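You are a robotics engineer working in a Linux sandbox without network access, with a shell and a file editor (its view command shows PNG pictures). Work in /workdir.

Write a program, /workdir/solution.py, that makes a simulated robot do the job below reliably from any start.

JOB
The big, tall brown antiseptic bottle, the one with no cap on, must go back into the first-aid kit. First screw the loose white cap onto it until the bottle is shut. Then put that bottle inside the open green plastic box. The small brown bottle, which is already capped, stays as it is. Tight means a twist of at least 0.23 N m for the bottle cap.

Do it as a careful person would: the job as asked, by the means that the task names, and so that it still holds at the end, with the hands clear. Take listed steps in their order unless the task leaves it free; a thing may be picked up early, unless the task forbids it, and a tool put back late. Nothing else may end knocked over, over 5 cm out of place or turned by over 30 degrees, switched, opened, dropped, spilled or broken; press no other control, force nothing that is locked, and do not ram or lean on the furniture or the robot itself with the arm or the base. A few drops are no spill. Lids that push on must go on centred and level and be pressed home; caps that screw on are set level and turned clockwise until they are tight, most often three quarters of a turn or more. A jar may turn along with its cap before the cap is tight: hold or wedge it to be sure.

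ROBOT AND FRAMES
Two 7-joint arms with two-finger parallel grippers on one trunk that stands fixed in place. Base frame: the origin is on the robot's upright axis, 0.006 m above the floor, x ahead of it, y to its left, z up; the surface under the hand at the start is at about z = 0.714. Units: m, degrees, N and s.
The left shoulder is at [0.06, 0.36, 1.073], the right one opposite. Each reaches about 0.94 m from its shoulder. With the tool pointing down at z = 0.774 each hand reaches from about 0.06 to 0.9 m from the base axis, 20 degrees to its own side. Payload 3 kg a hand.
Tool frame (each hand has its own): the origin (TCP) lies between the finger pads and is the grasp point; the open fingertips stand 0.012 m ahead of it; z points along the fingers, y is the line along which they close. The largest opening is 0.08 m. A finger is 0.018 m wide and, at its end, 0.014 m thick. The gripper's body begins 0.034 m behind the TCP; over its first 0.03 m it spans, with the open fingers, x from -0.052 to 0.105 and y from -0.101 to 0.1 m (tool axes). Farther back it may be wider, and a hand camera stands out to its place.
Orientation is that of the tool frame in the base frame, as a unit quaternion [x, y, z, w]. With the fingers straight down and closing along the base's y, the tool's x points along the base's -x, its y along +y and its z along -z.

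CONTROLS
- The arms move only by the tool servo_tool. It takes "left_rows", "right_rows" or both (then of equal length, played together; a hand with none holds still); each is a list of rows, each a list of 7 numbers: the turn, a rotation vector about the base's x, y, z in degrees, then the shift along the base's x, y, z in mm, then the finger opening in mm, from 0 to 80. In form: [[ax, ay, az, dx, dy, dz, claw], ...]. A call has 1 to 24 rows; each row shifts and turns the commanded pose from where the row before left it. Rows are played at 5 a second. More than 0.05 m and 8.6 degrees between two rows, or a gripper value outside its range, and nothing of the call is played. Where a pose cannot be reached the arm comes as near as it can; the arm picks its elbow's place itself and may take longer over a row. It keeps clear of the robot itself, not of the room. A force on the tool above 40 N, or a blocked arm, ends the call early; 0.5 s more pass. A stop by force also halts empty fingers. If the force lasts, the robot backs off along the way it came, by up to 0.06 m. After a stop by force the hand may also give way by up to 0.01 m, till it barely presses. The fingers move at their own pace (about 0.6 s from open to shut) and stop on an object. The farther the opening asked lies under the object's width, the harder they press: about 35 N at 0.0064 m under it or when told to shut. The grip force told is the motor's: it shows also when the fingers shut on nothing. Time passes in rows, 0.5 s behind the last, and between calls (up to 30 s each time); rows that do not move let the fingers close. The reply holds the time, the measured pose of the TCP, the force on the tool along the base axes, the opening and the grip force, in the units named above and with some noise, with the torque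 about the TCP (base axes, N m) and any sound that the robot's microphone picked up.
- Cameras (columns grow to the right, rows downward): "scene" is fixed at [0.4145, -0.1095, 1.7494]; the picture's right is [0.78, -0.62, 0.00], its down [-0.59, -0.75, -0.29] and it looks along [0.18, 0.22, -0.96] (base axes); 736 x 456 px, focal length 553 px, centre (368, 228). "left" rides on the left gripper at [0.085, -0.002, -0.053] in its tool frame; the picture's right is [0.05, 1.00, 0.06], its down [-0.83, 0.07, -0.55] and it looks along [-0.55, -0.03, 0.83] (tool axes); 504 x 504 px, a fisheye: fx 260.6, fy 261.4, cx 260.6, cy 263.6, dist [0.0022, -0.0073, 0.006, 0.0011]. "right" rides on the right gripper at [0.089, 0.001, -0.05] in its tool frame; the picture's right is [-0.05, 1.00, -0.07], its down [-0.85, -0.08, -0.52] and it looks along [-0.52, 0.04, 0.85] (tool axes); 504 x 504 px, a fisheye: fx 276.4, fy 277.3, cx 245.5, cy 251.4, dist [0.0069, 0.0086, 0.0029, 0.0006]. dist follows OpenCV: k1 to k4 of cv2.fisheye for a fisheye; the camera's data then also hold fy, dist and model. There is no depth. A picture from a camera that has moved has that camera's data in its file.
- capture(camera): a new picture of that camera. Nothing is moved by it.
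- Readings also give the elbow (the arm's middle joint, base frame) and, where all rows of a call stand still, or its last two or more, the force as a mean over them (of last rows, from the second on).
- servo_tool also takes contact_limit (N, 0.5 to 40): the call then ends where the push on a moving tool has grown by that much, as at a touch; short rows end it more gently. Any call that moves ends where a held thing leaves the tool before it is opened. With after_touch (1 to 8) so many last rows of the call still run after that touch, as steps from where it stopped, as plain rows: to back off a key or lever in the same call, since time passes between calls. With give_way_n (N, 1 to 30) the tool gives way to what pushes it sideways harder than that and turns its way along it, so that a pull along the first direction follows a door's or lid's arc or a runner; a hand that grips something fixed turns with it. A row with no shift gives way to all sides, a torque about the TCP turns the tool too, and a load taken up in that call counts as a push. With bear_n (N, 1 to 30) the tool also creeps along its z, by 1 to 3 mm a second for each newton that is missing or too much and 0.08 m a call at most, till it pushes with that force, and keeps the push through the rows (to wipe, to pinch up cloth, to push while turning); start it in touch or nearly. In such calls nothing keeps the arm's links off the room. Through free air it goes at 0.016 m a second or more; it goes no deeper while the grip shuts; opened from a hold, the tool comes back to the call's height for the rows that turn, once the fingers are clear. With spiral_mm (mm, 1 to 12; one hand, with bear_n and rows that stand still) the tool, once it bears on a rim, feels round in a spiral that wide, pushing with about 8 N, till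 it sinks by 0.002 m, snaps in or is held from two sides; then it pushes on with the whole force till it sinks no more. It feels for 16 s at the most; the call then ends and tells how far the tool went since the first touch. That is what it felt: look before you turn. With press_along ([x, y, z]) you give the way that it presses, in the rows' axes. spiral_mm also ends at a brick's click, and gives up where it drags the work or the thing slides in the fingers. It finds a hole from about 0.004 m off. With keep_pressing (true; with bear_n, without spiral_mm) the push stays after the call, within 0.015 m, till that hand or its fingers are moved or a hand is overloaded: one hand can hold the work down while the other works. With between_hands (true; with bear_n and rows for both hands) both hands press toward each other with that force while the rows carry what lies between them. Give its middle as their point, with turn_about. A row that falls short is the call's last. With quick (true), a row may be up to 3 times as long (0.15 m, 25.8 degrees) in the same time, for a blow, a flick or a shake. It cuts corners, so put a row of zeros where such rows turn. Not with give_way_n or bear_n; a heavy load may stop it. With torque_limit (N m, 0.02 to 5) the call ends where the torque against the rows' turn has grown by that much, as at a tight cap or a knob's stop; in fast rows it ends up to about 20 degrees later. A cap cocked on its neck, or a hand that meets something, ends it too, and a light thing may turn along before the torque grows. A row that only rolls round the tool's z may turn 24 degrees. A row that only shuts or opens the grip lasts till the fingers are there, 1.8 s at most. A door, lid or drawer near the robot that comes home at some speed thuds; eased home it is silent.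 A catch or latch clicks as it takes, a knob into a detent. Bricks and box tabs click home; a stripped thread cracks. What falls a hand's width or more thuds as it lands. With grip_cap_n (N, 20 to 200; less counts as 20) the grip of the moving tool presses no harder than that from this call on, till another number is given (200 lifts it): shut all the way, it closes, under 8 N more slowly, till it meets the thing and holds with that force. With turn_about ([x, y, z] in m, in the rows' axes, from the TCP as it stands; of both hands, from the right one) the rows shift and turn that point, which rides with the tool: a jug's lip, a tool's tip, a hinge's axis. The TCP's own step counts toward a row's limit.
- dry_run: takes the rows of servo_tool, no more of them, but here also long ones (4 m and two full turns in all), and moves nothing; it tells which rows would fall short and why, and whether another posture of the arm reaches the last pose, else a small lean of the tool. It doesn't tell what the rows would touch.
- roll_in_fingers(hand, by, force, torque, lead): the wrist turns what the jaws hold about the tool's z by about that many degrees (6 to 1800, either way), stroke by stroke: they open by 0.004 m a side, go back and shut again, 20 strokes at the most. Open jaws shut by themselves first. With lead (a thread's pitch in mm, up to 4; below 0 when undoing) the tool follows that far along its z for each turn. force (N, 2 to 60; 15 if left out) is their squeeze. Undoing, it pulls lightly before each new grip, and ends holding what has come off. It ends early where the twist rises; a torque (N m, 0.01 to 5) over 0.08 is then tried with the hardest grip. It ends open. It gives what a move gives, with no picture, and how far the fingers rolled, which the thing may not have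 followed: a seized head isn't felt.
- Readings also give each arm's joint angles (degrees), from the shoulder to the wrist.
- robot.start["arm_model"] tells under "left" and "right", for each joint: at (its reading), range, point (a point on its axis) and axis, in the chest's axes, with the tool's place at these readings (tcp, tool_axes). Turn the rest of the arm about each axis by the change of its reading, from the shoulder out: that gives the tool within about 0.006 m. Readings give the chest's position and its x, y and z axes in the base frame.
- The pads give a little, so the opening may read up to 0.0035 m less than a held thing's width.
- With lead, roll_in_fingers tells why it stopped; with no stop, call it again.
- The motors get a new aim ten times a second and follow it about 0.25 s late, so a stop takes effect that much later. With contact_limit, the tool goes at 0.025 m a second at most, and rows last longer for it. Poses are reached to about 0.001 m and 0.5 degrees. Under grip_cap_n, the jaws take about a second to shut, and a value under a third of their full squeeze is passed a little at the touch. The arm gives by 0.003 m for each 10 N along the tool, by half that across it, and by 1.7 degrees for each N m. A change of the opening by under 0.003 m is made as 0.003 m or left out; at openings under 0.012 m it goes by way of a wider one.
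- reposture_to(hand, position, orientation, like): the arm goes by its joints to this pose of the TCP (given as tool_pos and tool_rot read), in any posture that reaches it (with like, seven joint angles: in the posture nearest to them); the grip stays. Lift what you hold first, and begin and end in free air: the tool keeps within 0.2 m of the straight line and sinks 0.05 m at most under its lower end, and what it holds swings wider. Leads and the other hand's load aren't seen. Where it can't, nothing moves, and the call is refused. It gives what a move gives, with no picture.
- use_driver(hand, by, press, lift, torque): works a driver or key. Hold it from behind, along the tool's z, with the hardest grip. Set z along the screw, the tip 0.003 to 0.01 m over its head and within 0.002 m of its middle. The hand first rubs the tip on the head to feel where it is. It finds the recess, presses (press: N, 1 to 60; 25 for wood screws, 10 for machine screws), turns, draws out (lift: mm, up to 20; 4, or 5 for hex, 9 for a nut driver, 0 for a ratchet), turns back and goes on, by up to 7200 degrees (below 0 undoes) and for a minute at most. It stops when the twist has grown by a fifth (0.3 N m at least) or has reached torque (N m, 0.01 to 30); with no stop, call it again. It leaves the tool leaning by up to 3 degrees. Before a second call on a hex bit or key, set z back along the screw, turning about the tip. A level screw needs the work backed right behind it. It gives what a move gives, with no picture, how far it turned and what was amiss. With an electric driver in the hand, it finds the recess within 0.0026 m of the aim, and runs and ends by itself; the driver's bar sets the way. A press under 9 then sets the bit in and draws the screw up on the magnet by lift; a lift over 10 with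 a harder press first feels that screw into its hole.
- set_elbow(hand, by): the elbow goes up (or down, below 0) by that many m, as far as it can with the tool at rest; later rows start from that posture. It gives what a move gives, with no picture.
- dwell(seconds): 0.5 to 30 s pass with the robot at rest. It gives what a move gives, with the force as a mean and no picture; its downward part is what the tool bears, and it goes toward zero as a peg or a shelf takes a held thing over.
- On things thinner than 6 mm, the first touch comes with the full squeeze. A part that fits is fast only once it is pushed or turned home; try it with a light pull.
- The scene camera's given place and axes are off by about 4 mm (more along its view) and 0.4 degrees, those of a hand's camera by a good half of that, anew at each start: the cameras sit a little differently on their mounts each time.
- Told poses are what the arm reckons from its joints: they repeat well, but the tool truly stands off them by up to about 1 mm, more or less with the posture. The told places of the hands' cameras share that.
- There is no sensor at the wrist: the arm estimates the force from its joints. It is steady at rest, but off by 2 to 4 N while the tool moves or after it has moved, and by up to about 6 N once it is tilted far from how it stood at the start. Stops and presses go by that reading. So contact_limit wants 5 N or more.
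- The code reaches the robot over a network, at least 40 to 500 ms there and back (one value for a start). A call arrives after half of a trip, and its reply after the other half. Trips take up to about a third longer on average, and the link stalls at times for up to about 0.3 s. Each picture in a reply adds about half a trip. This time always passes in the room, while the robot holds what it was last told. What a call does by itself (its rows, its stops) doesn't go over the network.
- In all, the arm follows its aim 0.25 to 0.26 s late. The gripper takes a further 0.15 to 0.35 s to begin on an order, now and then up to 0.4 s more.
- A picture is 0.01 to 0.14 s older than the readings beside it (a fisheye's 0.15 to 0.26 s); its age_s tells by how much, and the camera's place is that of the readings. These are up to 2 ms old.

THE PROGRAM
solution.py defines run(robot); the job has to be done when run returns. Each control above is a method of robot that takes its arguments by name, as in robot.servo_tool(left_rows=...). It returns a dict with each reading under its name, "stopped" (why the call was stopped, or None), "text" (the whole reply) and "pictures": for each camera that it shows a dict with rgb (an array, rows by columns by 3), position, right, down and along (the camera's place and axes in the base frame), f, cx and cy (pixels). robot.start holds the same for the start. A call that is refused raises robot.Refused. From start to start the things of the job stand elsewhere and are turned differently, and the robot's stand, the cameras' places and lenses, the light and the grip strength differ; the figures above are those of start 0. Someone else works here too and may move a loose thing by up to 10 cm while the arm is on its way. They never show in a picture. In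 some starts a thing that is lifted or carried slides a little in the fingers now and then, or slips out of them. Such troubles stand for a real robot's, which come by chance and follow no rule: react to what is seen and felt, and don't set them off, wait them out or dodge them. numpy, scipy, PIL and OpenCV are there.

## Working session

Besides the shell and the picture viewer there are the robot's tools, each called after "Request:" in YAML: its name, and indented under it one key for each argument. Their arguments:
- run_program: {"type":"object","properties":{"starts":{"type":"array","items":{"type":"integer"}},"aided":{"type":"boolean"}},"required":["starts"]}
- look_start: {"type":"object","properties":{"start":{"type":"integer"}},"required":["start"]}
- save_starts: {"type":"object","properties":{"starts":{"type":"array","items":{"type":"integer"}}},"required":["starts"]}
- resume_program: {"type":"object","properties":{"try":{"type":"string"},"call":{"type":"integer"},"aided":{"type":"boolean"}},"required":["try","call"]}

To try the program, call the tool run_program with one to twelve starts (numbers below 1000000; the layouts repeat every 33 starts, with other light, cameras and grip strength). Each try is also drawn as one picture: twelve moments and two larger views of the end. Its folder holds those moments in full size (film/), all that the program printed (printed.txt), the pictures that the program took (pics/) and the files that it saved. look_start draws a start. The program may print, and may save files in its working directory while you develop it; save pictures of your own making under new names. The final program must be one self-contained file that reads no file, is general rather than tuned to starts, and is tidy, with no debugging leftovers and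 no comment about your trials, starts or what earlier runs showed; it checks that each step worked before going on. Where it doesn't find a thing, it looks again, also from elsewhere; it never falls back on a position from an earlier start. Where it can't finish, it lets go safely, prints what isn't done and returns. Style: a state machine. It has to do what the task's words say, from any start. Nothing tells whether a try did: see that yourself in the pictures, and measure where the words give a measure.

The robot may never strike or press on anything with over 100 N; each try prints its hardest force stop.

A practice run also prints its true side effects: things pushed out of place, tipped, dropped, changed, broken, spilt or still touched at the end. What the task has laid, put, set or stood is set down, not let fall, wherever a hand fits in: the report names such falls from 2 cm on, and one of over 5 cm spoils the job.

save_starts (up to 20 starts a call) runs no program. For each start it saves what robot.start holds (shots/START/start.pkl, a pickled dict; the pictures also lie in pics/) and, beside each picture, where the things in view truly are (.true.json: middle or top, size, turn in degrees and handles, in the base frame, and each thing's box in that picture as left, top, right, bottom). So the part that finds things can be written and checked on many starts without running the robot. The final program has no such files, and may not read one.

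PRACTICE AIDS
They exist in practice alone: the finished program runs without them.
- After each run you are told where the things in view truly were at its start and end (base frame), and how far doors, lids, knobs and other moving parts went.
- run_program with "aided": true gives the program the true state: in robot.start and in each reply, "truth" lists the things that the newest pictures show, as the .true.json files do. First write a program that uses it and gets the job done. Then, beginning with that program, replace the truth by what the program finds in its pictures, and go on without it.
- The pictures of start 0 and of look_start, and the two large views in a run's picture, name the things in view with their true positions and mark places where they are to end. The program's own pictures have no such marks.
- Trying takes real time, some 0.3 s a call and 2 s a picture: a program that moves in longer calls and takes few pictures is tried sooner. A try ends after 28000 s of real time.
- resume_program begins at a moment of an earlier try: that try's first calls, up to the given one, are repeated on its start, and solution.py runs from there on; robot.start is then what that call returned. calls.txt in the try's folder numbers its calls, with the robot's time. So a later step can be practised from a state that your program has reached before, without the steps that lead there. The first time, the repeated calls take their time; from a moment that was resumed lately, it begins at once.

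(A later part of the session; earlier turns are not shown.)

```bash
cd /workdir && ls && ls dev && wc -l src/*.py && cat src/head.py src/arms.py
```

```text
__pycache__
dev
pics
runs
shots
solution.py
src
start0
aided.py
base.py
build.sh
collect.py
e1.py
e2.py
e3.py
ed.py
kin.py
lg.sh
lint.py
m1.png
m2.png
m3.png
mont.py
off.py
raise.py
resume_shut.py
shift.py
sn.py
spy.py
src_v1
src_v2
src_v2b
src_v3
st.sh
stick.py
stick2.py
summ.py
tail.py
  216 src/arms.py
   54 src/head.py
  579 src/job.py
  191 src/things.py
  227 src/vision.py
 1267 total
"""Screws the loose cap onto the tall antiseptic bottle and stands the bottle in the first-aid box.

The bottle is stood on a clear patch of the table, where the right hand holds it while the left hand seats the
cap and turns it tight. The left hand then carries it to a bare part of the box's floor. The steps are the states
of a state machine (class Job); each one checks its outcome and names the state that follows.
"""
from collections import Counter
from copy import copy
from typing import NamedTuple

import cv2
import numpy as np
from scipy import ndimage
from scipy.spatial.transform import Rotation

UP = np.array([0.0, 0.0, 1.0])


def heading(degrees):
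    return np.array([np.cos(np.radians(degrees)), np.sin(np.radians(degrees)), 0.0])


def bearing(vector):
    return float(np.degrees(np.arctan2(vector[1], vector[0])))


def wrap(degrees, period=360.0):
    return (degrees + period / 2) % period - period / 2


def norm(vectors):
    return np.linalg.norm(vectors, axis=-1)


def apart(places, other):
    """The level distance."""
    return norm((places - other)[..., :2])


def unit(vectors):
    return vectors / (norm(vectors)[..., None] + 1e-12)


def turned(degrees):
    return Rotation.from_euler("z", degrees, degrees=True).as_matrix()


def laid(degrees):
    """The axes of a thing that lies with its top toward that heading."""
    return np.column_stack([heading(degrees + 90), UP, heading(degrees)])


def lattice(*axes):
    return np.stack(np.meshgrid(*axes, indexing="ij"), axis=-1)


# ---------------------------------------------------------------- arms

# Resting pose of each hand: position, azimuth, joint angles.
REST = {"left": ((0.56, 0.30, 1.12), 90.0, (4, -8, 2, 120, 0, 68, -83)),
        "right": ((0.56, -0.36, 1.12), 270.0, (0, -8, 0, 120, 0, 68, -90))}


def attitude(azimuth, lean=0.0):
    """Tool axes with the camera toward azimuth and the fingers leaning that way from straight down."""
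    out, a = heading(azimuth), np.radians(lean)
    x, z = out * np.cos(a) + UP * np.sin(a), out * np.sin(a) - UP * np.cos(a)
    return np.column_stack([x, np.cross(z, x), z])


class Pose(NamedTuple):
    """A pose of the tool in which the jaws close along a level line."""
    pos: np.ndarray
    azimuth: float
    lean: float = 0.0

    @property
    def axes(self):
        return attitude(self.azimuth, self.lean)

    def raised(self, height):
        return self._replace(pos=self.pos + UP * height)

    def backed(self, distance):
        return self._replace(pos=self.pos - self.axes[:, 2] * distance)


def nearest_pass(way, place):
    """How near a way through some poses comes to a place."""
    return min(apart(np.linspace(start.pos, end.pos), place).min() for start, end in zip(way, way[1:]))


class Clinging(Exception):
    """A hand cannot leave without taking along what it has set down."""


class Hand:
    """One arm. While it carries something, taken_at is the pose where it took it."""

    def __init__(self, robot, readings, name):
        self.robot, self.readings, self.name = robot, readings, name
        self.rest, self.mid_azimuth, self.rest_joints = REST[name]
        self.camera_offset = np.zeros(3)
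        self.claw, self.taken_at, self.let_go_at, self.missed = 80.0, None, None, []
        self.resync()

    pos = property(lambda self: np.array(self.readings[self.name + "_tool_pos"]))
    axes = property(lambda self: Rotation.from_quat(self.readings[self.name + "_tool_rot"]).as_matrix())
    width = property(lambda self: self.readings[self.name + "_gripper_width"])
    empty = property(lambda self: self.width < 0.015)
    squeeze = property(lambda self: self.readings[self.name + "_grip_force"])
    twist = property(lambda self: self.readings[self.name + "_torque"][2])

    def wrapped(self, azimuth):
        """The same azimuth, counted within the wrist's range."""
        return self.mid_azimuth + wrap(azimuth - self.mid_azimuth)

    def resync(self):
        """Takes the measured pose as the commanded one."""
        self.goal, self.goal_axes = self.pos, self.axes
        _, y, z = self.goal_axes.T
        self.azimuth = self.wrapped(bearing(y) + 90)
        self.lean = np.degrees(np.arctan2(z @ heading(self.azimuth), -z[2]))

    def call(self, control, **arguments):
        reply = getattr(self.robot, control)(**arguments)
        self.readings.update(reply)
        return reply

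    def play(self, rows, **options):
        return self.call("servo_tool", **{self.name + "_rows": rows}, **options)

    def rows_to(self, pos, azimuth, lean, step, turn):
        """Rows to a pose, each with the pose it commands. Rounding is carried from row to row."""
        swing = np.hypot(azimuth - self.azimuth, lean - self.lean)
        count = int(max(1, np.ceil(norm(pos - self.goal) / step), np.ceil(swing / turn)))
        at, axes, rows = self.goal, self.goal_axes, []
        for share in np.arange(1, count + 1) / count:
            wanted = attitude(self.azimuth + share * (azimuth - self.azimuth), self.lean + share * (lean - self.lean))
            spin = Rotation.from_matrix(wanted @ axes.T).as_rotvec(degrees=True)
            spin = (spin * min(1.0, 8.4 / (norm(spin) + 1e-9))).round(1)
            shift = ((self.goal + share * (pos - self.goal) - at) * 1000).round(1)
            at, axes = at + shift / 1000, Rotation.from_rotvec(spin, degrees=True).as_matrix() @ axes
            rows.append(([*map(float, spin), *map(float, shift), self.claw], at, axes))
        return rows

    def move(self, pos, azimuth=None, lean=None, step=0.04, turn=7.5, **options):
        """Goes straight to a pose. Returns False if the move ended early or fell short."""
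        azimuth = self.azimuth if azimuth is None else self.wrapped(azimuth)
        lean = self.lean if lean is None else lean
        rows = self.rows_to(np.asarray(pos, float), azimuth, lean, step, turn)
        for first in range(0, len(rows), 24):
            part = rows[first:first + 24]
            reply = self.play([row for row, _, _ in part], **options)
            if reply["stopped"] or "out of reach" in reply["text"]:
                self.resync()
                return False
            _, self.goal, self.goal_axes = part[-1]
        self.azimuth, self.lean = azimuth, lean
        return True

    def settle(self, pos, azimuth=None, lean=None, within=0.0005):
        """Moves to a pose in free air and trims what the arm misses it by."""
        if not self.move(pos, azimuth, lean, step=0.02):
            return False
        for _ in range(4):
            miss = self.pos - pos
            if norm(miss[:2]) < within and abs(miss[2]) < 0.001:
                break
            self.goal = self.goal + 0.6 * miss
            self.move(pos)
        return True

    def reaches(self, *poses):
        """Whether the arm could go through those poses, one after the other."""
        ghost, rows = copy(self), []
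        for pos, azimuth, lean in poses:
            rows += ghost.rows_to(pos, self.wrapped(azimuth), lean, step=0.2, turn=50)
            _, ghost.goal, ghost.goal_axes = rows[-1]
            ghost.azimuth, ghost.lean = self.wrapped(azimuth), lean
        reply = self.robot.dry_run(**{self.name + "_rows": [row for row, _, _ in rows]})
        return "every row is in reach" in reply["text"]

    def jaws(self, opening_mm, force=200):
        """Opens or shuts the jaws and returns the opening once they have come to rest."""
        self.claw = float(opening_mm)
        for _ in range(3):
            self.play([[0, 0, 0, 0, 0, 0, self.claw]], grip_cap_n=force)
            if abs(self.width * 1000 - self.claw) < 2 or (self.claw == 0 and self.squeeze > 10):
                break
        return self.width

    def grip(self, size, force=200):
        """Closes gently on a thing of about that size and returns the width held."""
        if self.width > size + 0.014:
            self.jaws(round(size * 1000) + 10)
        self.jaws(0, 20)
        return self.jaws(0, force) if force > 20 else self.width

    def press(self, newtons, rows=4, **options):
        """Creeps along the fingers until the tool pushes with that force."""
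        self.play([[0, 0, 0, 0, 0, 0, self.claw]] * rows, bear_n=newtons, **options)
        self.goal = self.pos

    def travel(self, pos, azimuth, lean=0.0, over=0.0):
        """Goes to a pose; a longer way is covered no lower than over."""
        if apart(pos, self.goal) > 0.08:
            if self.goal[2] < over - 0.01 and not self.move([*self.goal[:2], over]):
                return False
            if pos[2] < over - 0.01 and not self.move([*pos[:2], over], azimuth, lean):
                return False
        return self.move(pos, azimuth, lean)

    def pick_up(self, grip, size, force=200):
        """Goes along the fingers to a pose and shuts them. If they hold nothing of that size, they draw back."""
        self.claw = min(80.0, round(size * 1000) + 30.0)
        if norm(self.goal - grip.pos) > 0.002 and self.move(*grip.backed(0.03)):
            self.move(*grip, step=0.005, contact_limit=12)
        if norm(self.pos - grip.pos) < 0.005 and abs(self.grip(size, force) - size) < 0.004:
            self.taken_at = grip
            return True
        self.missed.append(grip)
        self.let_go()
        return False

    def carry(self, lift, *way):
        """Lifts the load and takes it along over some poses. Returns whether it got there in the fingers."""
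        return (self.move(*self.taken_at.raised(lift), step=min(0.025, lift / 4))
                and all(self.move(*pose.raised(lift), step=0.008, turn=4) for pose in way))

    def set_down(self, rest, tall=False):
        """Lowers the load, if it is still held, until it rests at about that pose, and lets go."""
        if not self.empty and self.move([*rest.pos[:2], self.goal[2]], rest.azimuth, rest.lean, step=0.015):
            if self.goal[2] < rest.pos[2] + 0.035 or self.move(*rest.raised(0.03), step=0.015):
                self.move(*rest.raised(-0.001), step=0.002, contact_limit=8)
        self.let_go(tall and not self.empty)

    def let_go(self, tall=False):
        """Opens the jaws and draws back. A tall thing leaves room to feel whether it has come off the pads."""
        if self.taken_at and self.empty:
            print(f"The load has slipped out of the {self.name} hand.")
        self.let_go_at = self.pos
        self.jaws(min(80, round(self.width * 1000) + 24))
        if tall:
            self.work_loose()
        self.move(self.goal - self.goal_axes[:, 2] * 0.06, step=0.015)
        self.claw, self.taken_at = 80.0, None

    def work_loose(self):
        """A standing thing that clings to a pad keeps the open hand from sinking: it is turned until it comes off."""
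        start, azimuth = self.pos, self.azimuth
        for turn in (0, *(35, -10, 15, -35) * 6):
            self.move(start - UP * 0.004, azimuth + turn)
            note('sunk', (start[2] - self.pos[2]) * 1000)
            if self.pos[2] < start[2] - 0.0015:
                return
        raise Clinging

    def park(self):
        """Goes up and to the side, from where the camera overlooks the table."""
        if norm(self.goal - self.rest) < 0.002:
            return
        self.travel(np.array(self.rest), self.mid_azimuth, over=self.rest[2] - 0.16)
        if np.abs(np.subtract(self.readings[self.name + "_joint angles"], self.rest_joints)).max() > 20:
            try:
                self.call("reposture_to", hand=self.name, position=list(self.rest), like=list(self.rest_joints),
                          orientation=Rotation.from_matrix(attitude(self.mid_azimuth)).as_quat().tolist())
            except self.robot.Refused:
                return
            self.resync()
```

```bash
cd /workdir && cat src/job.py
```

```text
# ---------------------------------------------------------------- the job

MOST_VISITS = 12            # of any one state
TABLE_GUESS = 0.72          # only until the cameras have measured it
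CLEAR = 0.23                # above the table: here a hand passes over everything, the other hand's hold included
ELBOW_ROOM = 0.19           # between the standing bottle and a hand that works down at the table
LOWEST = 0.0135             # of the TCP above the table, with the fingers straight down
LOWEST_LEANING = 0.017
SEATED_HEIGHT = 0.140       # of the cap's top when it rests on the thread
TIGHT, TWIST_NOISE = 0.23, 0.04     # N m
CAP_FORCE = 25              # N: enough to turn the cap, and gentle on its thin wall
OVER_RIM = BOX_HEIGHT + 0.028
TIPPING = 45.0              # the azimuth at which the left wrist leans freely both ways
LEFT_SHOULDER = np.array([0.06, 0.36, 1.073])

# Leans and swings of the hand that takes the bottle to the box; a lean lengthens the reach.
CARRYING = ((40, 0), (30, 0), (40, -12), (50, 0), (30, 12), (20, 0), (50, -15))
# The gripper's foremost points, in tool axes.
HULL = np.vstack([lattice([-0.05, 0.05], np.linspace(-0.1, 0.1, 5), [-0.034]).reshape(-1, 3), [0.105, 0, -0.034],
                  [0, 0.04, 0], [0, -0.04, 0]])

# Where pictures are taken. Lookouts: ahead of and outward from the resting poses. The others: swing, offset, height.
LOOKOUTS = ((0.0, 0.0), (-0.12, -0.1), (0.12, -0.05), (0.0, -0.17), (-0.1, 0.06))
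CLOSE_ROUND = ((-40, 0.03, 0.10), (40, 0.03, 0.10), (0, 0.0, 0.075))
HIGH_ROUND = ((-70, 0.055, 0.16), (0, 0.055, 0.16), (70, 0.055, 0.16))


class Job:
    """The state machine. Each state is a method that returns the next state, or None at the end."""

    def __init__(self, robot):
        readings = dict(robot.start)
        self.robot, self.left, self.right = robot, Hand(robot, readings, "left"), Hand(robot, readings, "right")
        self.table, self.views, self.looks = TABLE_GUESS, [], 0
        self.first_views = self.table_top = None
        self.box = self.bottle = self.cap = None
        self.work_spot = self.spare_spot = self.next_stand = self.mouth = self.cap_top = self.berth = self.stow = None
        self.holding = self.shut = False

    def run(self):
        state, visits = self.prepare, Counter()
        while state:
            visits[state] += 1
            print("state:", state.__name__)
            try:
                stuck = visits[state] > MOST_VISITS and state != self.plan
                state = self.give_up(f"{state.__name__} keeps failing") if stuck else state()
            except self.robot.Refused as refusal:
                state = self.give_up(f"a call was refused ({refusal})")
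            except Clinging:
                state = self.report("the bottle clings to an open finger")

    # ------------------------------------------------------------ looking

    def above(self, place, height):
        return np.array([place[0], place[1], self.table + height])

    def picture(self, camera):
        return self.robot.capture(camera=camera)["pictures"][camera]

    def look(self, hand):
        hand.call("dwell", seconds=0.5)
        return View(self.picture(hand.name), hand)

    def overview(self):
        """Takes pictures of the whole table; within one search, each time from other places."""
        ahead, outward = LOOKOUTS[self.looks % len(LOOKOUTS)]
        for hand in sorted((self.left, self.right), key=lambda hand: -abs(hand.pos[1])):
            lookout = hand.rest + heading(0) * ahead + heading(hand.mid_azimuth) * outward
            hand.travel(lookout, hand.mid_azimuth, over=self.table + CLEAR)
        self.views = [self.look(self.left), self.look(self.right), View(self.picture("scene"))]
        self.first_views, self.looks = self.first_views or self.views, self.looks + 1

    def changes(self):
        """What the scene camera shows as changed since its first picture, or None if that is the only one."""
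        return None if self.views is self.first_views else self.views[-1].since(self.first_views[-1])

    def search_area(self):
        """The table. Until the bottle may have come there, the box is left out, and at first what lies round it."""
        area = copy(self.table_top)
        area.places = area.places * [1, 1, 0] + UP * self.table
        if not self.shut:
            in_front = area.places[..., 0] < self.box.origin[0] - 0.05
            area.open = area.open & (outside(self.box, area.places) > 0) & (in_front | (self.looks > 1))
        return area

    def go_round(self, hand, near, stations):
        views = []
        for swing, offset, height in stations:
            azimuth = hand.mid_azimuth + swing
            hand.travel(near + heading(azimuth) * offset + UP * height, azimuth, over=self.table + CLEAR)
            views.append(self.look(hand))
        return views

    def spot(self, hand, disc, near):
        """Looks for a disc from a safe height and returns its middle, or None."""
        hand.travel(self.above(near, CLEAR), hand.mid_azimuth, over=self.table + CLEAR)
        seen = sight(self.look(hand), disc, near)
        if not seen:
            hand.move(self.above(near, CLEAR + 0.06) + heading(hand.mid_azimuth) * 0.06, (hand.mid_azimuth + 180) / 2)
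            seen = sight(self.look(hand), disc, near)
        return seen.origin if seen else None

    def study(self, hand, disc, near):
        """Measures a level disc from three sides. Returns its middle, or None, and the pictures."""
        views = self.go_round(hand, near, CLOSE_ROUND)
        thing = Thing(disc, near).search(views, 0.016, 0.018).fit(views, rise=0.02, scale=0.04)
        note('study', thing.origin, thing.scale, thing.support)
        sure = thing.support.min() > 0.5 and thing.support.mean() > 0.72 and abs(thing.scale - 1) < 0.12
        return thing.origin if sure else None, views

    def measure_cap(self, near):
        """The loose cap near a place, or None. An unclear sighting counts only after a search for a better one."""
        near = self.above(near, CAP_HEIGHT / 2)
        cap = cap_pose(self.go_round(self.nearer_hand(near), near, HIGH_ROUND), near, 0.68 if self.looks < 2 else 0.55)
        return cap if cap and outside(self.box, cap.origin) > 0 else None

    def bottle_top(self):
        """The disc that tops the bottle now, its height and its width."""
        return (CAP_TOP, CAPPED_HEIGHT, CAP_WIDTH) if self.shut else (MOUTH, BOTTLE_HEIGHT, NECK_WIDTH)

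    def measure_bottle(self, near):
        """The bottle that stands near a place, or None."""
        disc, height, _ = self.bottle_top()
        hand = self.nearer_hand(near)
        for _ in range(2):
            top = self.spot(hand, disc, self.above(near, height))
            if top is None:
                return None
            exact, views = self.study(hand, disc, top)
            if exact is not None:
                foot, model = exact - UP * height, CAPPED if self.shut else BOTTLE
                turn = Thing(model, foot).search(views, 0, 0, range(0, 360, 4)).fit(views, turn=0.2, scale=0)
                note('bottle', foot, turn.yaw, turn.support)
                return Thing(model, foot, turn.axes)
        return None

    def measure_fallen_bottle(self, guess):
        middle = guess.origin + guess.axis * BODY_MIDDLE
        views = self.go_round(self.nearer_hand(middle), middle, HIGH_ROUND)
        return fallen_bottle(views, self.above(middle, 0), bearing(guess.axis))

    # ------------------------------------------------------------ moving

    def make_way(self, hand):
        (self.right if hand is self.left else self.left).park()
        return hand

    def nearer_hand(self, place):
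        return self.make_way(self.left if place[1] > -0.1 else self.right)

    def approach(self, hand, grip):
        return hand.travel(*grip.backed(0.07).raised(0.01), over=self.table + CLEAR)

    def clears_box(self, pose):
        return outside(self.box, pose.pos + HULL @ pose.axes.T).min() > 0.005

    def misses(self, place, azimuth):
        """How often a grip at that place, with the jaws along that line, has failed."""
        return sum(norm(grip.pos - place) < 0.012 and abs(wrap(grip.azimuth - azimuth, 180)) < 20
                   for grip in self.left.missed + self.right.missed)

    def choose_move(self, start, end, azimuths, turn):
        """The hand and its two poses for the easiest move that is in reach and clears the box, or None."""
        def strain(option):
            hand, *poses = option
            return 5 * self.misses(start, poses[0].azimuth) + sum(
                abs(azimuth - hand.mid_azimuth) / 180 + lean / 20 + 3 * apart(pos, hand.rest)
                for pos, azimuth, lean in poses)

        options = [(hand, Pose(start, hand.wrapped(azimuth), lean), Pose(end, hand.wrapped(azimuth + turn), lean))
                   for hand in (self.left, self.right) for azimuth in azimuths for lean in (0, 35)]
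        for hand, grip, rest in sorted(options, key=strain):
            if self.clears_box(grip) and self.make_way(hand).reaches(grip.backed(0.07), grip, rest):
                return hand, grip, rest
        return None

    def fetch(self, thing, middle, height, width, sides, force):
        """Brings a thing to the spare spot; one that lies is turned so that it can be tipped up there."""
        turn = np.clip(wrap(TIPPING - bearing(thing.axis)), -120, 120) if thing.lying else 0
        azimuths = bearing(thing.axis) + np.arange(sides) * 360 / sides if thing.lying else range(0, 360, 45)
        move = self.choose_move(middle, self.above(self.spare_spot, height), azimuths, turn)
        if move:
            hand, grip, rest = move
            passes_bottle = self.bottle.upright and nearest_pass([grip, rest], self.bottle.origin) < 0.15
            if self.approach(hand, grip) and hand.pick_up(grip, width, force):
                hand.set_down(rest if hand.carry(0.16 if passes_bottle else 0.055, rest) else grip)
                thing.origin = thing.origin + hand.let_go_at - grip.pos
        return bool(move)

    def release(self):
        """Ends the right hand's hold on the bottle."""
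        hand = self.right
        hand.move(hand.goal + UP * 0.0015)
        hand.jaws(80)
        hand.move(hand.goal - hand.goal_axes[:, 2] * 0.08)
        hand.park()
        self.holding = False

    def stroke(self, height, turn, force):
        """Turns the cap clockwise by one stroke of the wrist. Returns the twist at its end, as both hands feel it."""
        hand, middle, grip = self.left, self.right.azimuth - 178, np.array([*self.cap_top[:2], height - 0.004])
        hand.claw = 34.0
        if norm(hand.goal - grip) > 0.005:
            hand.settle(grip, middle + turn / 2)
        hand.move(grip, middle + turn / 2)
        hand.jaws(0, force)
        hand.move(grip, middle - turn / 2, turn=5)
        loaded = hand.twist - self.right.twist
        hand.jaws(34)
        note('stroke', (loaded - hand.twist + self.right.twist) / 2, force, hand.width, (hand.pos - grip) * 1000)
        return (loaded - hand.twist + self.right.twist) / 2

    # ------------------------------------------------------------ states that find things

    def prepare(self):
        """Parks the hands and corrects each camera's place by where it sees its own pads."""
        for hand in sorted((self.left, self.right), key=lambda hand: -abs(hand.pos[1])):
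            hand.park()
            views = [View(self.look(hand).lens)]
            pads = Thing(PADS, hand.pos, hand.axes).search(views, 0.008, 0.008)
            pads.fit(views, rise=0.05, turn=0.005, tilt=0.005, scale=0)
            if pads.support[0] > 0.7:
                hand.camera_offset = (hand.pos - pads.origin) @ hand.axes
            note('pads', hand.camera_offset, pads.support)
        return self.find_box

    def find_box(self):
        self.overview()
        self.box = green_box(self.views, Area(self.above((0.65, 0), 0), 0.39, 0.51, 0.015))
        if not self.box:
            return self.find_box
        return self.plan if self.table_top else self.find_table

    def find_table(self):
        near, far = 0.18, self.box.origin[0] + 0.1
        self.table_top = Area(self.above(((near + far) / 2, -0.08), 0), (far - near) / 2, 0.52, 0.004)
        self.table_top.open = table_top(self.views, self.table_top, self.box)
        return self.plan

    def find_cap(self):
        area, changes = self.search_area(), self.changes()
        for guess in (strayed_caps(self.views, changes, area) if changes else []) + likely_caps(self.views, area):
            note('cap guess', guess)
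            self.cap = self.measure_cap(guess)
            if self.cap:
                return self.plan
        self.overview()
        return self.find_cap

    def find_bottle(self):
        area, changes = self.search_area(), self.changes()
        standing = likely_bottles(self.views, area, CAPPED if self.shut else BOTTLE)
        fallen = likely_fallen_bottles(self.views, changes, area) if changes else []
        for guess in best_first(standing + fallen):
            note('bottle guess', guess.origin, guess.contrast, guess.axis)
            self.bottle = self.measure_bottle(guess.origin) if guess.upright else self.measure_fallen_bottle(guess)
            if self.bottle:
                return self.plan
        self.overview()
        return self.find_bottle

    def check_cap(self):
        """Looks for the loose cap where it was last, then all over the table."""
        if self.holding:
            self.release()
        self.cap = self.measure_cap(self.cap.origin)
        if not self.cap:
            self.overview()
        return self.plan

    def check_bottle(self):
        """Looks for the bottle where it was last, then all over the table."""
        if self.holding:
            self.release()
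        self.bottle = self.measure_bottle(self.bottle.origin)
        if not self.bottle:
            self.overview()
        return self.plan

    def plan(self):
        """Chooses the next step by how the bottle and the cap were last seen."""
        if not self.cap:
            return self.find_cap
        if not self.bottle:
            return self.find_bottle
        foot, self.looks = self.bottle.origin, 0
        if self.work_spot is None:
            return self.choose_spots
        if self.shut and outside(self.box, foot + np.outer([0, CAPPED_HEIGHT], self.bottle.axis * [1, 1, 0])).max() < 0:
            return self.finish
        if self.bottle.lying:
            return self.raise_bottle if self.can_be_tipped(self.bottle) else self.fetch_bottle
        if not self.shut and not self.cap_at_hand():
            return self.clear_cap
        if apart(foot, self.work_spot) > 0.03 or abs(wrap(self.bottle.yaw - 90, 180)) > 12:
            self.next_stand = self.work_spot
            return self.stand_bottle
        self.table = foot[2]
        return self.choose_berth if self.shut else self.hold_bottle

    def can_be_tipped(self, thing):
        lined_up = not thing.lying or abs(wrap(bearing(thing.axis) - TIPPING)) < 50
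        return lined_up and apart(thing.origin, self.spare_spot) < 0.08

    def cap_at_hand(self):
        grip = Pose(self.cap.origin, self.left.mid_azimuth)
        return self.cap.upright and grip.pos[1] > self.work_spot[1] + 0.13 and self.clears_box(grip)

    def choose_spots(self):
        """Chooses a bare spot in reach of both hands for the bottle, and a spare one beside it."""
        if self.bottle.upright:
            self.table = self.bottle.origin[2]
        wanted = self.above((0.45, np.clip(self.box.origin[1] - 0.17, -0.2, -0.08)), 0)
        self.work_spot = bare_table(self.views, wanted, self.bottle.origin)
        self.spare_spot = self.work_spot + heading(90) * 0.21
        note('spots', wanted, self.work_spot)
        return self.plan

    # ------------------------------------------------------------ states that put right what has fallen

    def clear_cap(self):
        """Decides how to get at a cap that is not at hand: the bottle may have to stand aside first."""
        def room(place):
            return min(apart(place, self.cap.origin), apart(place, self.spare_spot))

        if room(self.bottle.origin) > ELBOW_ROOM:
            return self.tip_cap if self.can_be_tipped(self.cap) and not self.cap.upright else self.fetch_cap
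        places = self.work_spot + np.outer(np.arange(0, 0.5, 0.02), heading(-90))
        self.next_stand = next(place for place in places if room(place) > ELBOW_ROOM + 0.01)
        return self.stand_bottle

    def fetch_cap(self):
        if not self.fetch(self.cap, self.cap.origin + UP * 0.005, LOWEST_LEANING, CAP_WIDTH - 0.001, 4, CAP_FORCE):
            return self.give_up("the cap lies where no hand gets at it")
        return self.check_cap

    def tip_cap(self):
        """Tips the cap over its edge, from its top onto its side or from its side onto its rim."""
        hand, azimuth = self.make_way(self.left), bearing(self.cap.axis) if self.cap.lying else TIPPING
        grip = Pose(self.above(self.cap.origin, LOWEST_LEANING), azimuth, -20)
        rest = Pose(self.above(self.spare_spot, LOWEST_LEANING + 0.001), TIPPING, 50)
        if self.approach(hand, grip) and hand.pick_up(grip, CAP_WIDTH, CAP_FORCE):
            hand.set_down(rest if hand.carry(0.02, rest) else grip)
            self.cap.origin = hand.let_go_at
        return self.check_cap

    def fetch_bottle(self):
        """Takes the lying bottle by its body or, where that fails, by one of its ends."""
        bottle, (depth, breadth), (_, height, top_width) = self.bottle, lying_size(self.bottle), self.bottle_top()
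        holds = [(bottle.origin + bottle.axis * along + UP * 0.002, width)
                 for along, width in ((BODY_MIDDLE, breadth), (height - 0.011, top_width), (0.015, breadth))]
        place, width = min(holds, key=lambda hold: self.misses(hold[0], bearing(bottle.axis)))
        if not self.fetch(bottle, place, depth / 2 + 0.002, width, 2, 200):
            return self.give_up("the bottle lies where no hand gets at it")
        self.overview()
        return self.find_bottle

    def raise_bottle(self):
        """Takes the lying bottle by its top and swings it up about the edge of its foot."""
        hand, way = self.make_way(self.left), bearing(self.bottle.axis)
        _, height, width = self.bottle_top()
        edge = self.above(self.bottle.origin, 0)
        grip = Pose(edge + heading(way) * (height - 0.011) + UP * (lying_size(self.bottle)[0] / 2 + 0.002), way, -20)
        arm = (grip.pos - edge) @ grip.axes
        arc = [Pose(edge + attitude(way, lean) @ arm, way, lean) for lean in range(-5, 71, 15)]
        if self.approach(hand, grip) and hand.pick_up(grip, width):
            hand.set_down(arc[-1] if all(hand.move(*pose.raised(0.002)) for pose in arc) else grip)
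        return self.check_bottle

    # ------------------------------------------------------------ states that do the job

    def stand_bottle(self):
        """Stands the bottle on its next place with a narrow side toward the right hand."""
        disc, height, width = self.bottle_top()
        top, yaw = self.bottle.origin + UP * height, self.bottle.yaw
        start, end = top - UP * 0.009, self.above(self.next_stand, height - 0.009)
        move = self.choose_move(start, end, (yaw, yaw + 180), wrap(90 - yaw, 180))
        if not move:
            return self.give_up("the bottle is out of reach")
        hand, grip, rest = move
        detour = grip._replace(pos=np.array([end[0], *start[1:]]))
        way = max([rest], [detour, rest], key=lambda way: min(0.06, nearest_pass([grip, *way], self.cap.origin)))
        self.approach(hand, grip)
        seen = sight(self.look(hand), disc, top)
        unmoved = apart(seen.origin, top) < 0.005 if seen else grip.lean > 0
        if unmoved and hand.pick_up(grip, width):
            hand.set_down(rest if hand.carry(0.025, *way) else grip, tall=True)
            self.bottle.origin = hand.let_go_at
        return self.check_bottle

    def hold_bottle(self):
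        """The right hand takes the bottle's body from the side, its camera underneath, while the left one watches."""
        def comes_to(pose):
            hand.move(*pose)
            seen = sight(self.look(self.left), MOUTH, foot + UP * BOTTLE_HEIGHT)
            return seen and apart(seen.origin, foot) < 0.006

        hand, foot = self.right, self.bottle.origin
        azimuth = 270 + wrap(self.bottle.yaw - 90, 180)
        grip = Pose(foot + heading(azimuth) * 0.014 + UP * 0.078, azimuth, -60)
        beside = grip.backed(0.07)
        self.make_way(self.left).travel(self.above(foot, CLEAR), self.left.mid_azimuth, over=self.table + CLEAR)
        if not (comes_to(beside.raised(0.1)) and comes_to(beside) and hand.pick_up(grip, BODY_WIDTH)):
            hand.park()
            return self.check_bottle
        hand.move(*grip.raised(0.002))
        hand.move(*grip.raised(-0.0015))
        hand.taken_at, self.holding = None, True
        return self.measure_mouth

    def measure_mouth(self):
        self.mouth, _ = self.study(self.left, MOUTH, self.above(self.bottle.origin, BOTTLE_HEIGHT))
        return self.check_bottle if self.mouth is None else self.pick_cap

    def pick_cap(self):
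        hand = self.left
        top = self.spot(hand, CAP_TOP, self.above(self.cap.origin, CAP_HEIGHT))
        if top is None:
            return self.check_cap
        self.cap.origin = top - UP * CAP_HEIGHT / 2
        self.cap_top = self.study(hand, CAP_TOP, top)[0] if self.cap_at_hand() else None
        if self.cap_top is None:
            return self.check_cap
        grip = Pose(self.cap_top + UP * (LOWEST - CAP_HEIGHT), hand.mid_azimuth)
        hand.claw = 50.0
        hand.settle(*grip)
        if not hand.pick_up(grip, CAP_WIDTH, CAP_FORCE):
            return self.check_cap
        hand.taken_at = Pose(hand.pos, hand.azimuth)
        return self.seat_cap

    def seat_cap(self):
        """Lowers the cap over the neck. The fingers open only once it has gone down over it."""
        hand, grip = self.left, self.left.taken_at
        seated_top = self.mouth + UP * (SEATED_HEIGHT - BOTTLE_HEIGHT)
        seat = grip._replace(pos=seated_top + (grip.pos - self.cap_top) * [0, 1, 1])
        hover = seat.raised(0.055)
        if (hand.move([*grip.pos[:2], hover.pos[2]], step=0.025) and hand.move(*hover, step=0.025)
                and hand.settle(*seat.raised(0.032), within=0.0003)):
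            level = seat.pos[2] + slide_in_fingers(self.look(hand), hand.pos + UP * (CAP_HEIGHT / 2 - LOWEST))
            hand.move(*seat.raised(-0.001), step=0.002, contact_limit=6)
            note('seat', (hand.pos - seat.pos) * 1000, (level - seat.pos[2]) * 1000)
            if hand.pos[2] > level + 0.004 and not hand.empty:
                hand.press(10, spiral_mm=3)
                note('spiral', (hand.pos - seat.pos) * 1000)
            peek(hand)
            if hand.pos[2] < level + 0.007 or hand.empty:
                hand.let_go()
                return self.check_seat
            hand.move(*hover, step=0.01)
        hand.set_down(grip)
        self.cap.origin = hand.let_go_at
        return self.check_seat if apart(self.cap.origin, self.mouth) < 0.02 else self.check_cap

    def check_seat(self):
        for _ in range(2):
            self.cap_top, _ = self.study(self.left, CAP_TOP, self.mouth + UP * (SEATED_HEIGHT - BOTTLE_HEIGHT))
            if self.cap_top is not None:
                note('on neck', (self.cap_top - self.mouth) * 1000)
                return self.screw_cap
        self.cap.origin = self.mouth
        return self.check_cap

    def screw_cap(self):
        """Turns the cap stroke by stroke until it is clearly tight. The grip grows if the pads slip short of that."""
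        lowest, twists = self.mouth[2] + CAPPED_HEIGHT - BOTTLE_HEIGHT, np.zeros(0)
        while len(twists) < 14 and np.sum(np.maximum(twists - TIGHT, 0)) < 4 * TWIST_NOISE:
            height = max(self.cap_top[2] - 0.0005 * len(twists), lowest)
            slips = int(np.sum(np.abs(twists - TIGHT) < 2 * TWIST_NOISE))
            twists = np.append(twists, self.stroke(height, 64 - len(twists), CAP_FORCE + min(12, 4 * slips)))
        self.left.let_go()
        print(f"The cap took a twist of {twists.max():.2f} N m.")
        return self.check_shut if twists.max() > TIGHT else self.check_seat

    def check_shut(self):
        """A cap that is tight but stands high is cocked on its thread: it is turned back and screwed on anew."""
        top, _ = self.study(self.left, CAP_TOP, self.cap_top)
        if top is None:
            return self.check_seat
        note('shut', (top - self.mouth) * 1000)
        self.shut = top[2] - self.mouth[2] < CAPPED_HEIGHT - BOTTLE_HEIGHT + 0.0018
        if self.shut:
            self.release()
            return self.choose_berth
        for _ in range(3):
            self.stroke(top[2], -60, CAP_FORCE + 15)
        self.left.let_go()
        return self.check_seat

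    def choose_berth(self):
        """Looks into the box for a bare part of its floor."""
        hand, azimuth = self.make_way(self.left), bearing(self.box.origin - LEFT_SHOULDER)
        lookout = self.above(self.box.origin, 0.21) - heading(azimuth) * 0.1 + heading(azimuth + 90) * 0.03
        hand.travel(lookout, azimuth, 40, over=self.table + CLEAR)
        view = self.look(hand)
        box = sight_box(view, self.above(self.box.origin, 0), self.box.axes)
        if not box:
            return self.find_box
        self.box, self.berth = box, bare_floor(view, box)
        note('berth', (self.berth - box.origin) @ box.axes)
        return self.pick_bottle

    def pick_bottle(self):
        """Takes the bottle by its cap, so that it will stand lengthwise in the box."""
        hand, top = self.left, self.above(self.bottle.origin, CAPPED_HEIGHT)
        for lean, swing in CARRYING:
            stow = Pose(self.berth + UP * (CAPPED_HEIGHT - 0.013), bearing(self.berth - LEFT_SHOULDER) + swing, lean)
            grip = Pose(top - UP * 0.01, stow.azimuth + 90 + wrap(self.bottle.yaw - self.box.yaw - 90, 180), lean)
            if hand.reaches(grip.backed(0.08).raised(0.045), grip.raised(OVER_RIM), stow.raised(OVER_RIM), stow):
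                break
        else:
            return self.bring_nearer
        note('carrying', lean, swing)
        self.approach(hand, grip.backed(0.01).raised(0.01))
        seen = sight(self.look(hand), CAP_TOP, top)
        unmoved = seen and apart(seen.origin, top) < 0.008
        if unmoved and hand.pick_up(grip._replace(pos=seen.origin - UP * 0.01), CAP_WIDTH):
            self.stow = stow
            return self.stow_bottle
        return self.check_bottle

    def bring_nearer(self):
        """Has the bottle stood on the spare spot, where the left hand has more ways to take it."""
        if self.work_spot is self.spare_spot:
            return self.give_up("the box is out of reach")
        self.left.park()
        self.work_spot = self.spare_spot
        return self.check_bottle

    def stow_bottle(self):
        hand, grip, rest = self.left, self.left.taken_at, self.stow
        arrived = hand.carry(OVER_RIM, rest)
        box = sight_box(self.look(hand), self.box.origin, self.box.axes) if arrived else None
        if box and apart(box.origin, self.box.origin) < 0.012:
            hand.set_down(rest, tall=True)
            return self.check_stowed
        hand.set_down(grip, tall=True)
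        self.bottle.origin = hand.let_go_at
        return self.check_bottle

    def check_stowed(self):
        hand = self.left
        hand.move(hand.goal + UP * 0.03)
        seen = sight(self.look(hand), CAP_TOP, self.berth + UP * CAPPED_HEIGHT)
        hand.move(hand.goal - heading(hand.azimuth) * 0.1 + UP * 0.05)
        if seen and apart(seen.origin, self.berth) < 0.03:
            return self.finish
        self.overview()
        return self.find_bottle

    def finish(self):
        self.left.park()
        self.right.park()
        print("Done: the bottle is shut and in the box.")

    def report(self, reason):
        lacking = "not seen in the box" if self.shut else "neither shut nor in the box"
        print(f"Stopped, as {reason}. Not done: the bottle is {lacking}.")

    def give_up(self, reason):
        self.report(reason)
        try:
            for hand in (self.left, self.right):
                if hand.taken_at:
                    hand.set_down(hand.taken_at)
            if self.holding:
                self.left.let_go()
                self.release()
            self.left.park()
            self.right.park()
        except self.robot.Refused as refusal:
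            print("The hands could not be cleared:", refusal)


def run(robot):
    Job(robot).run()
```

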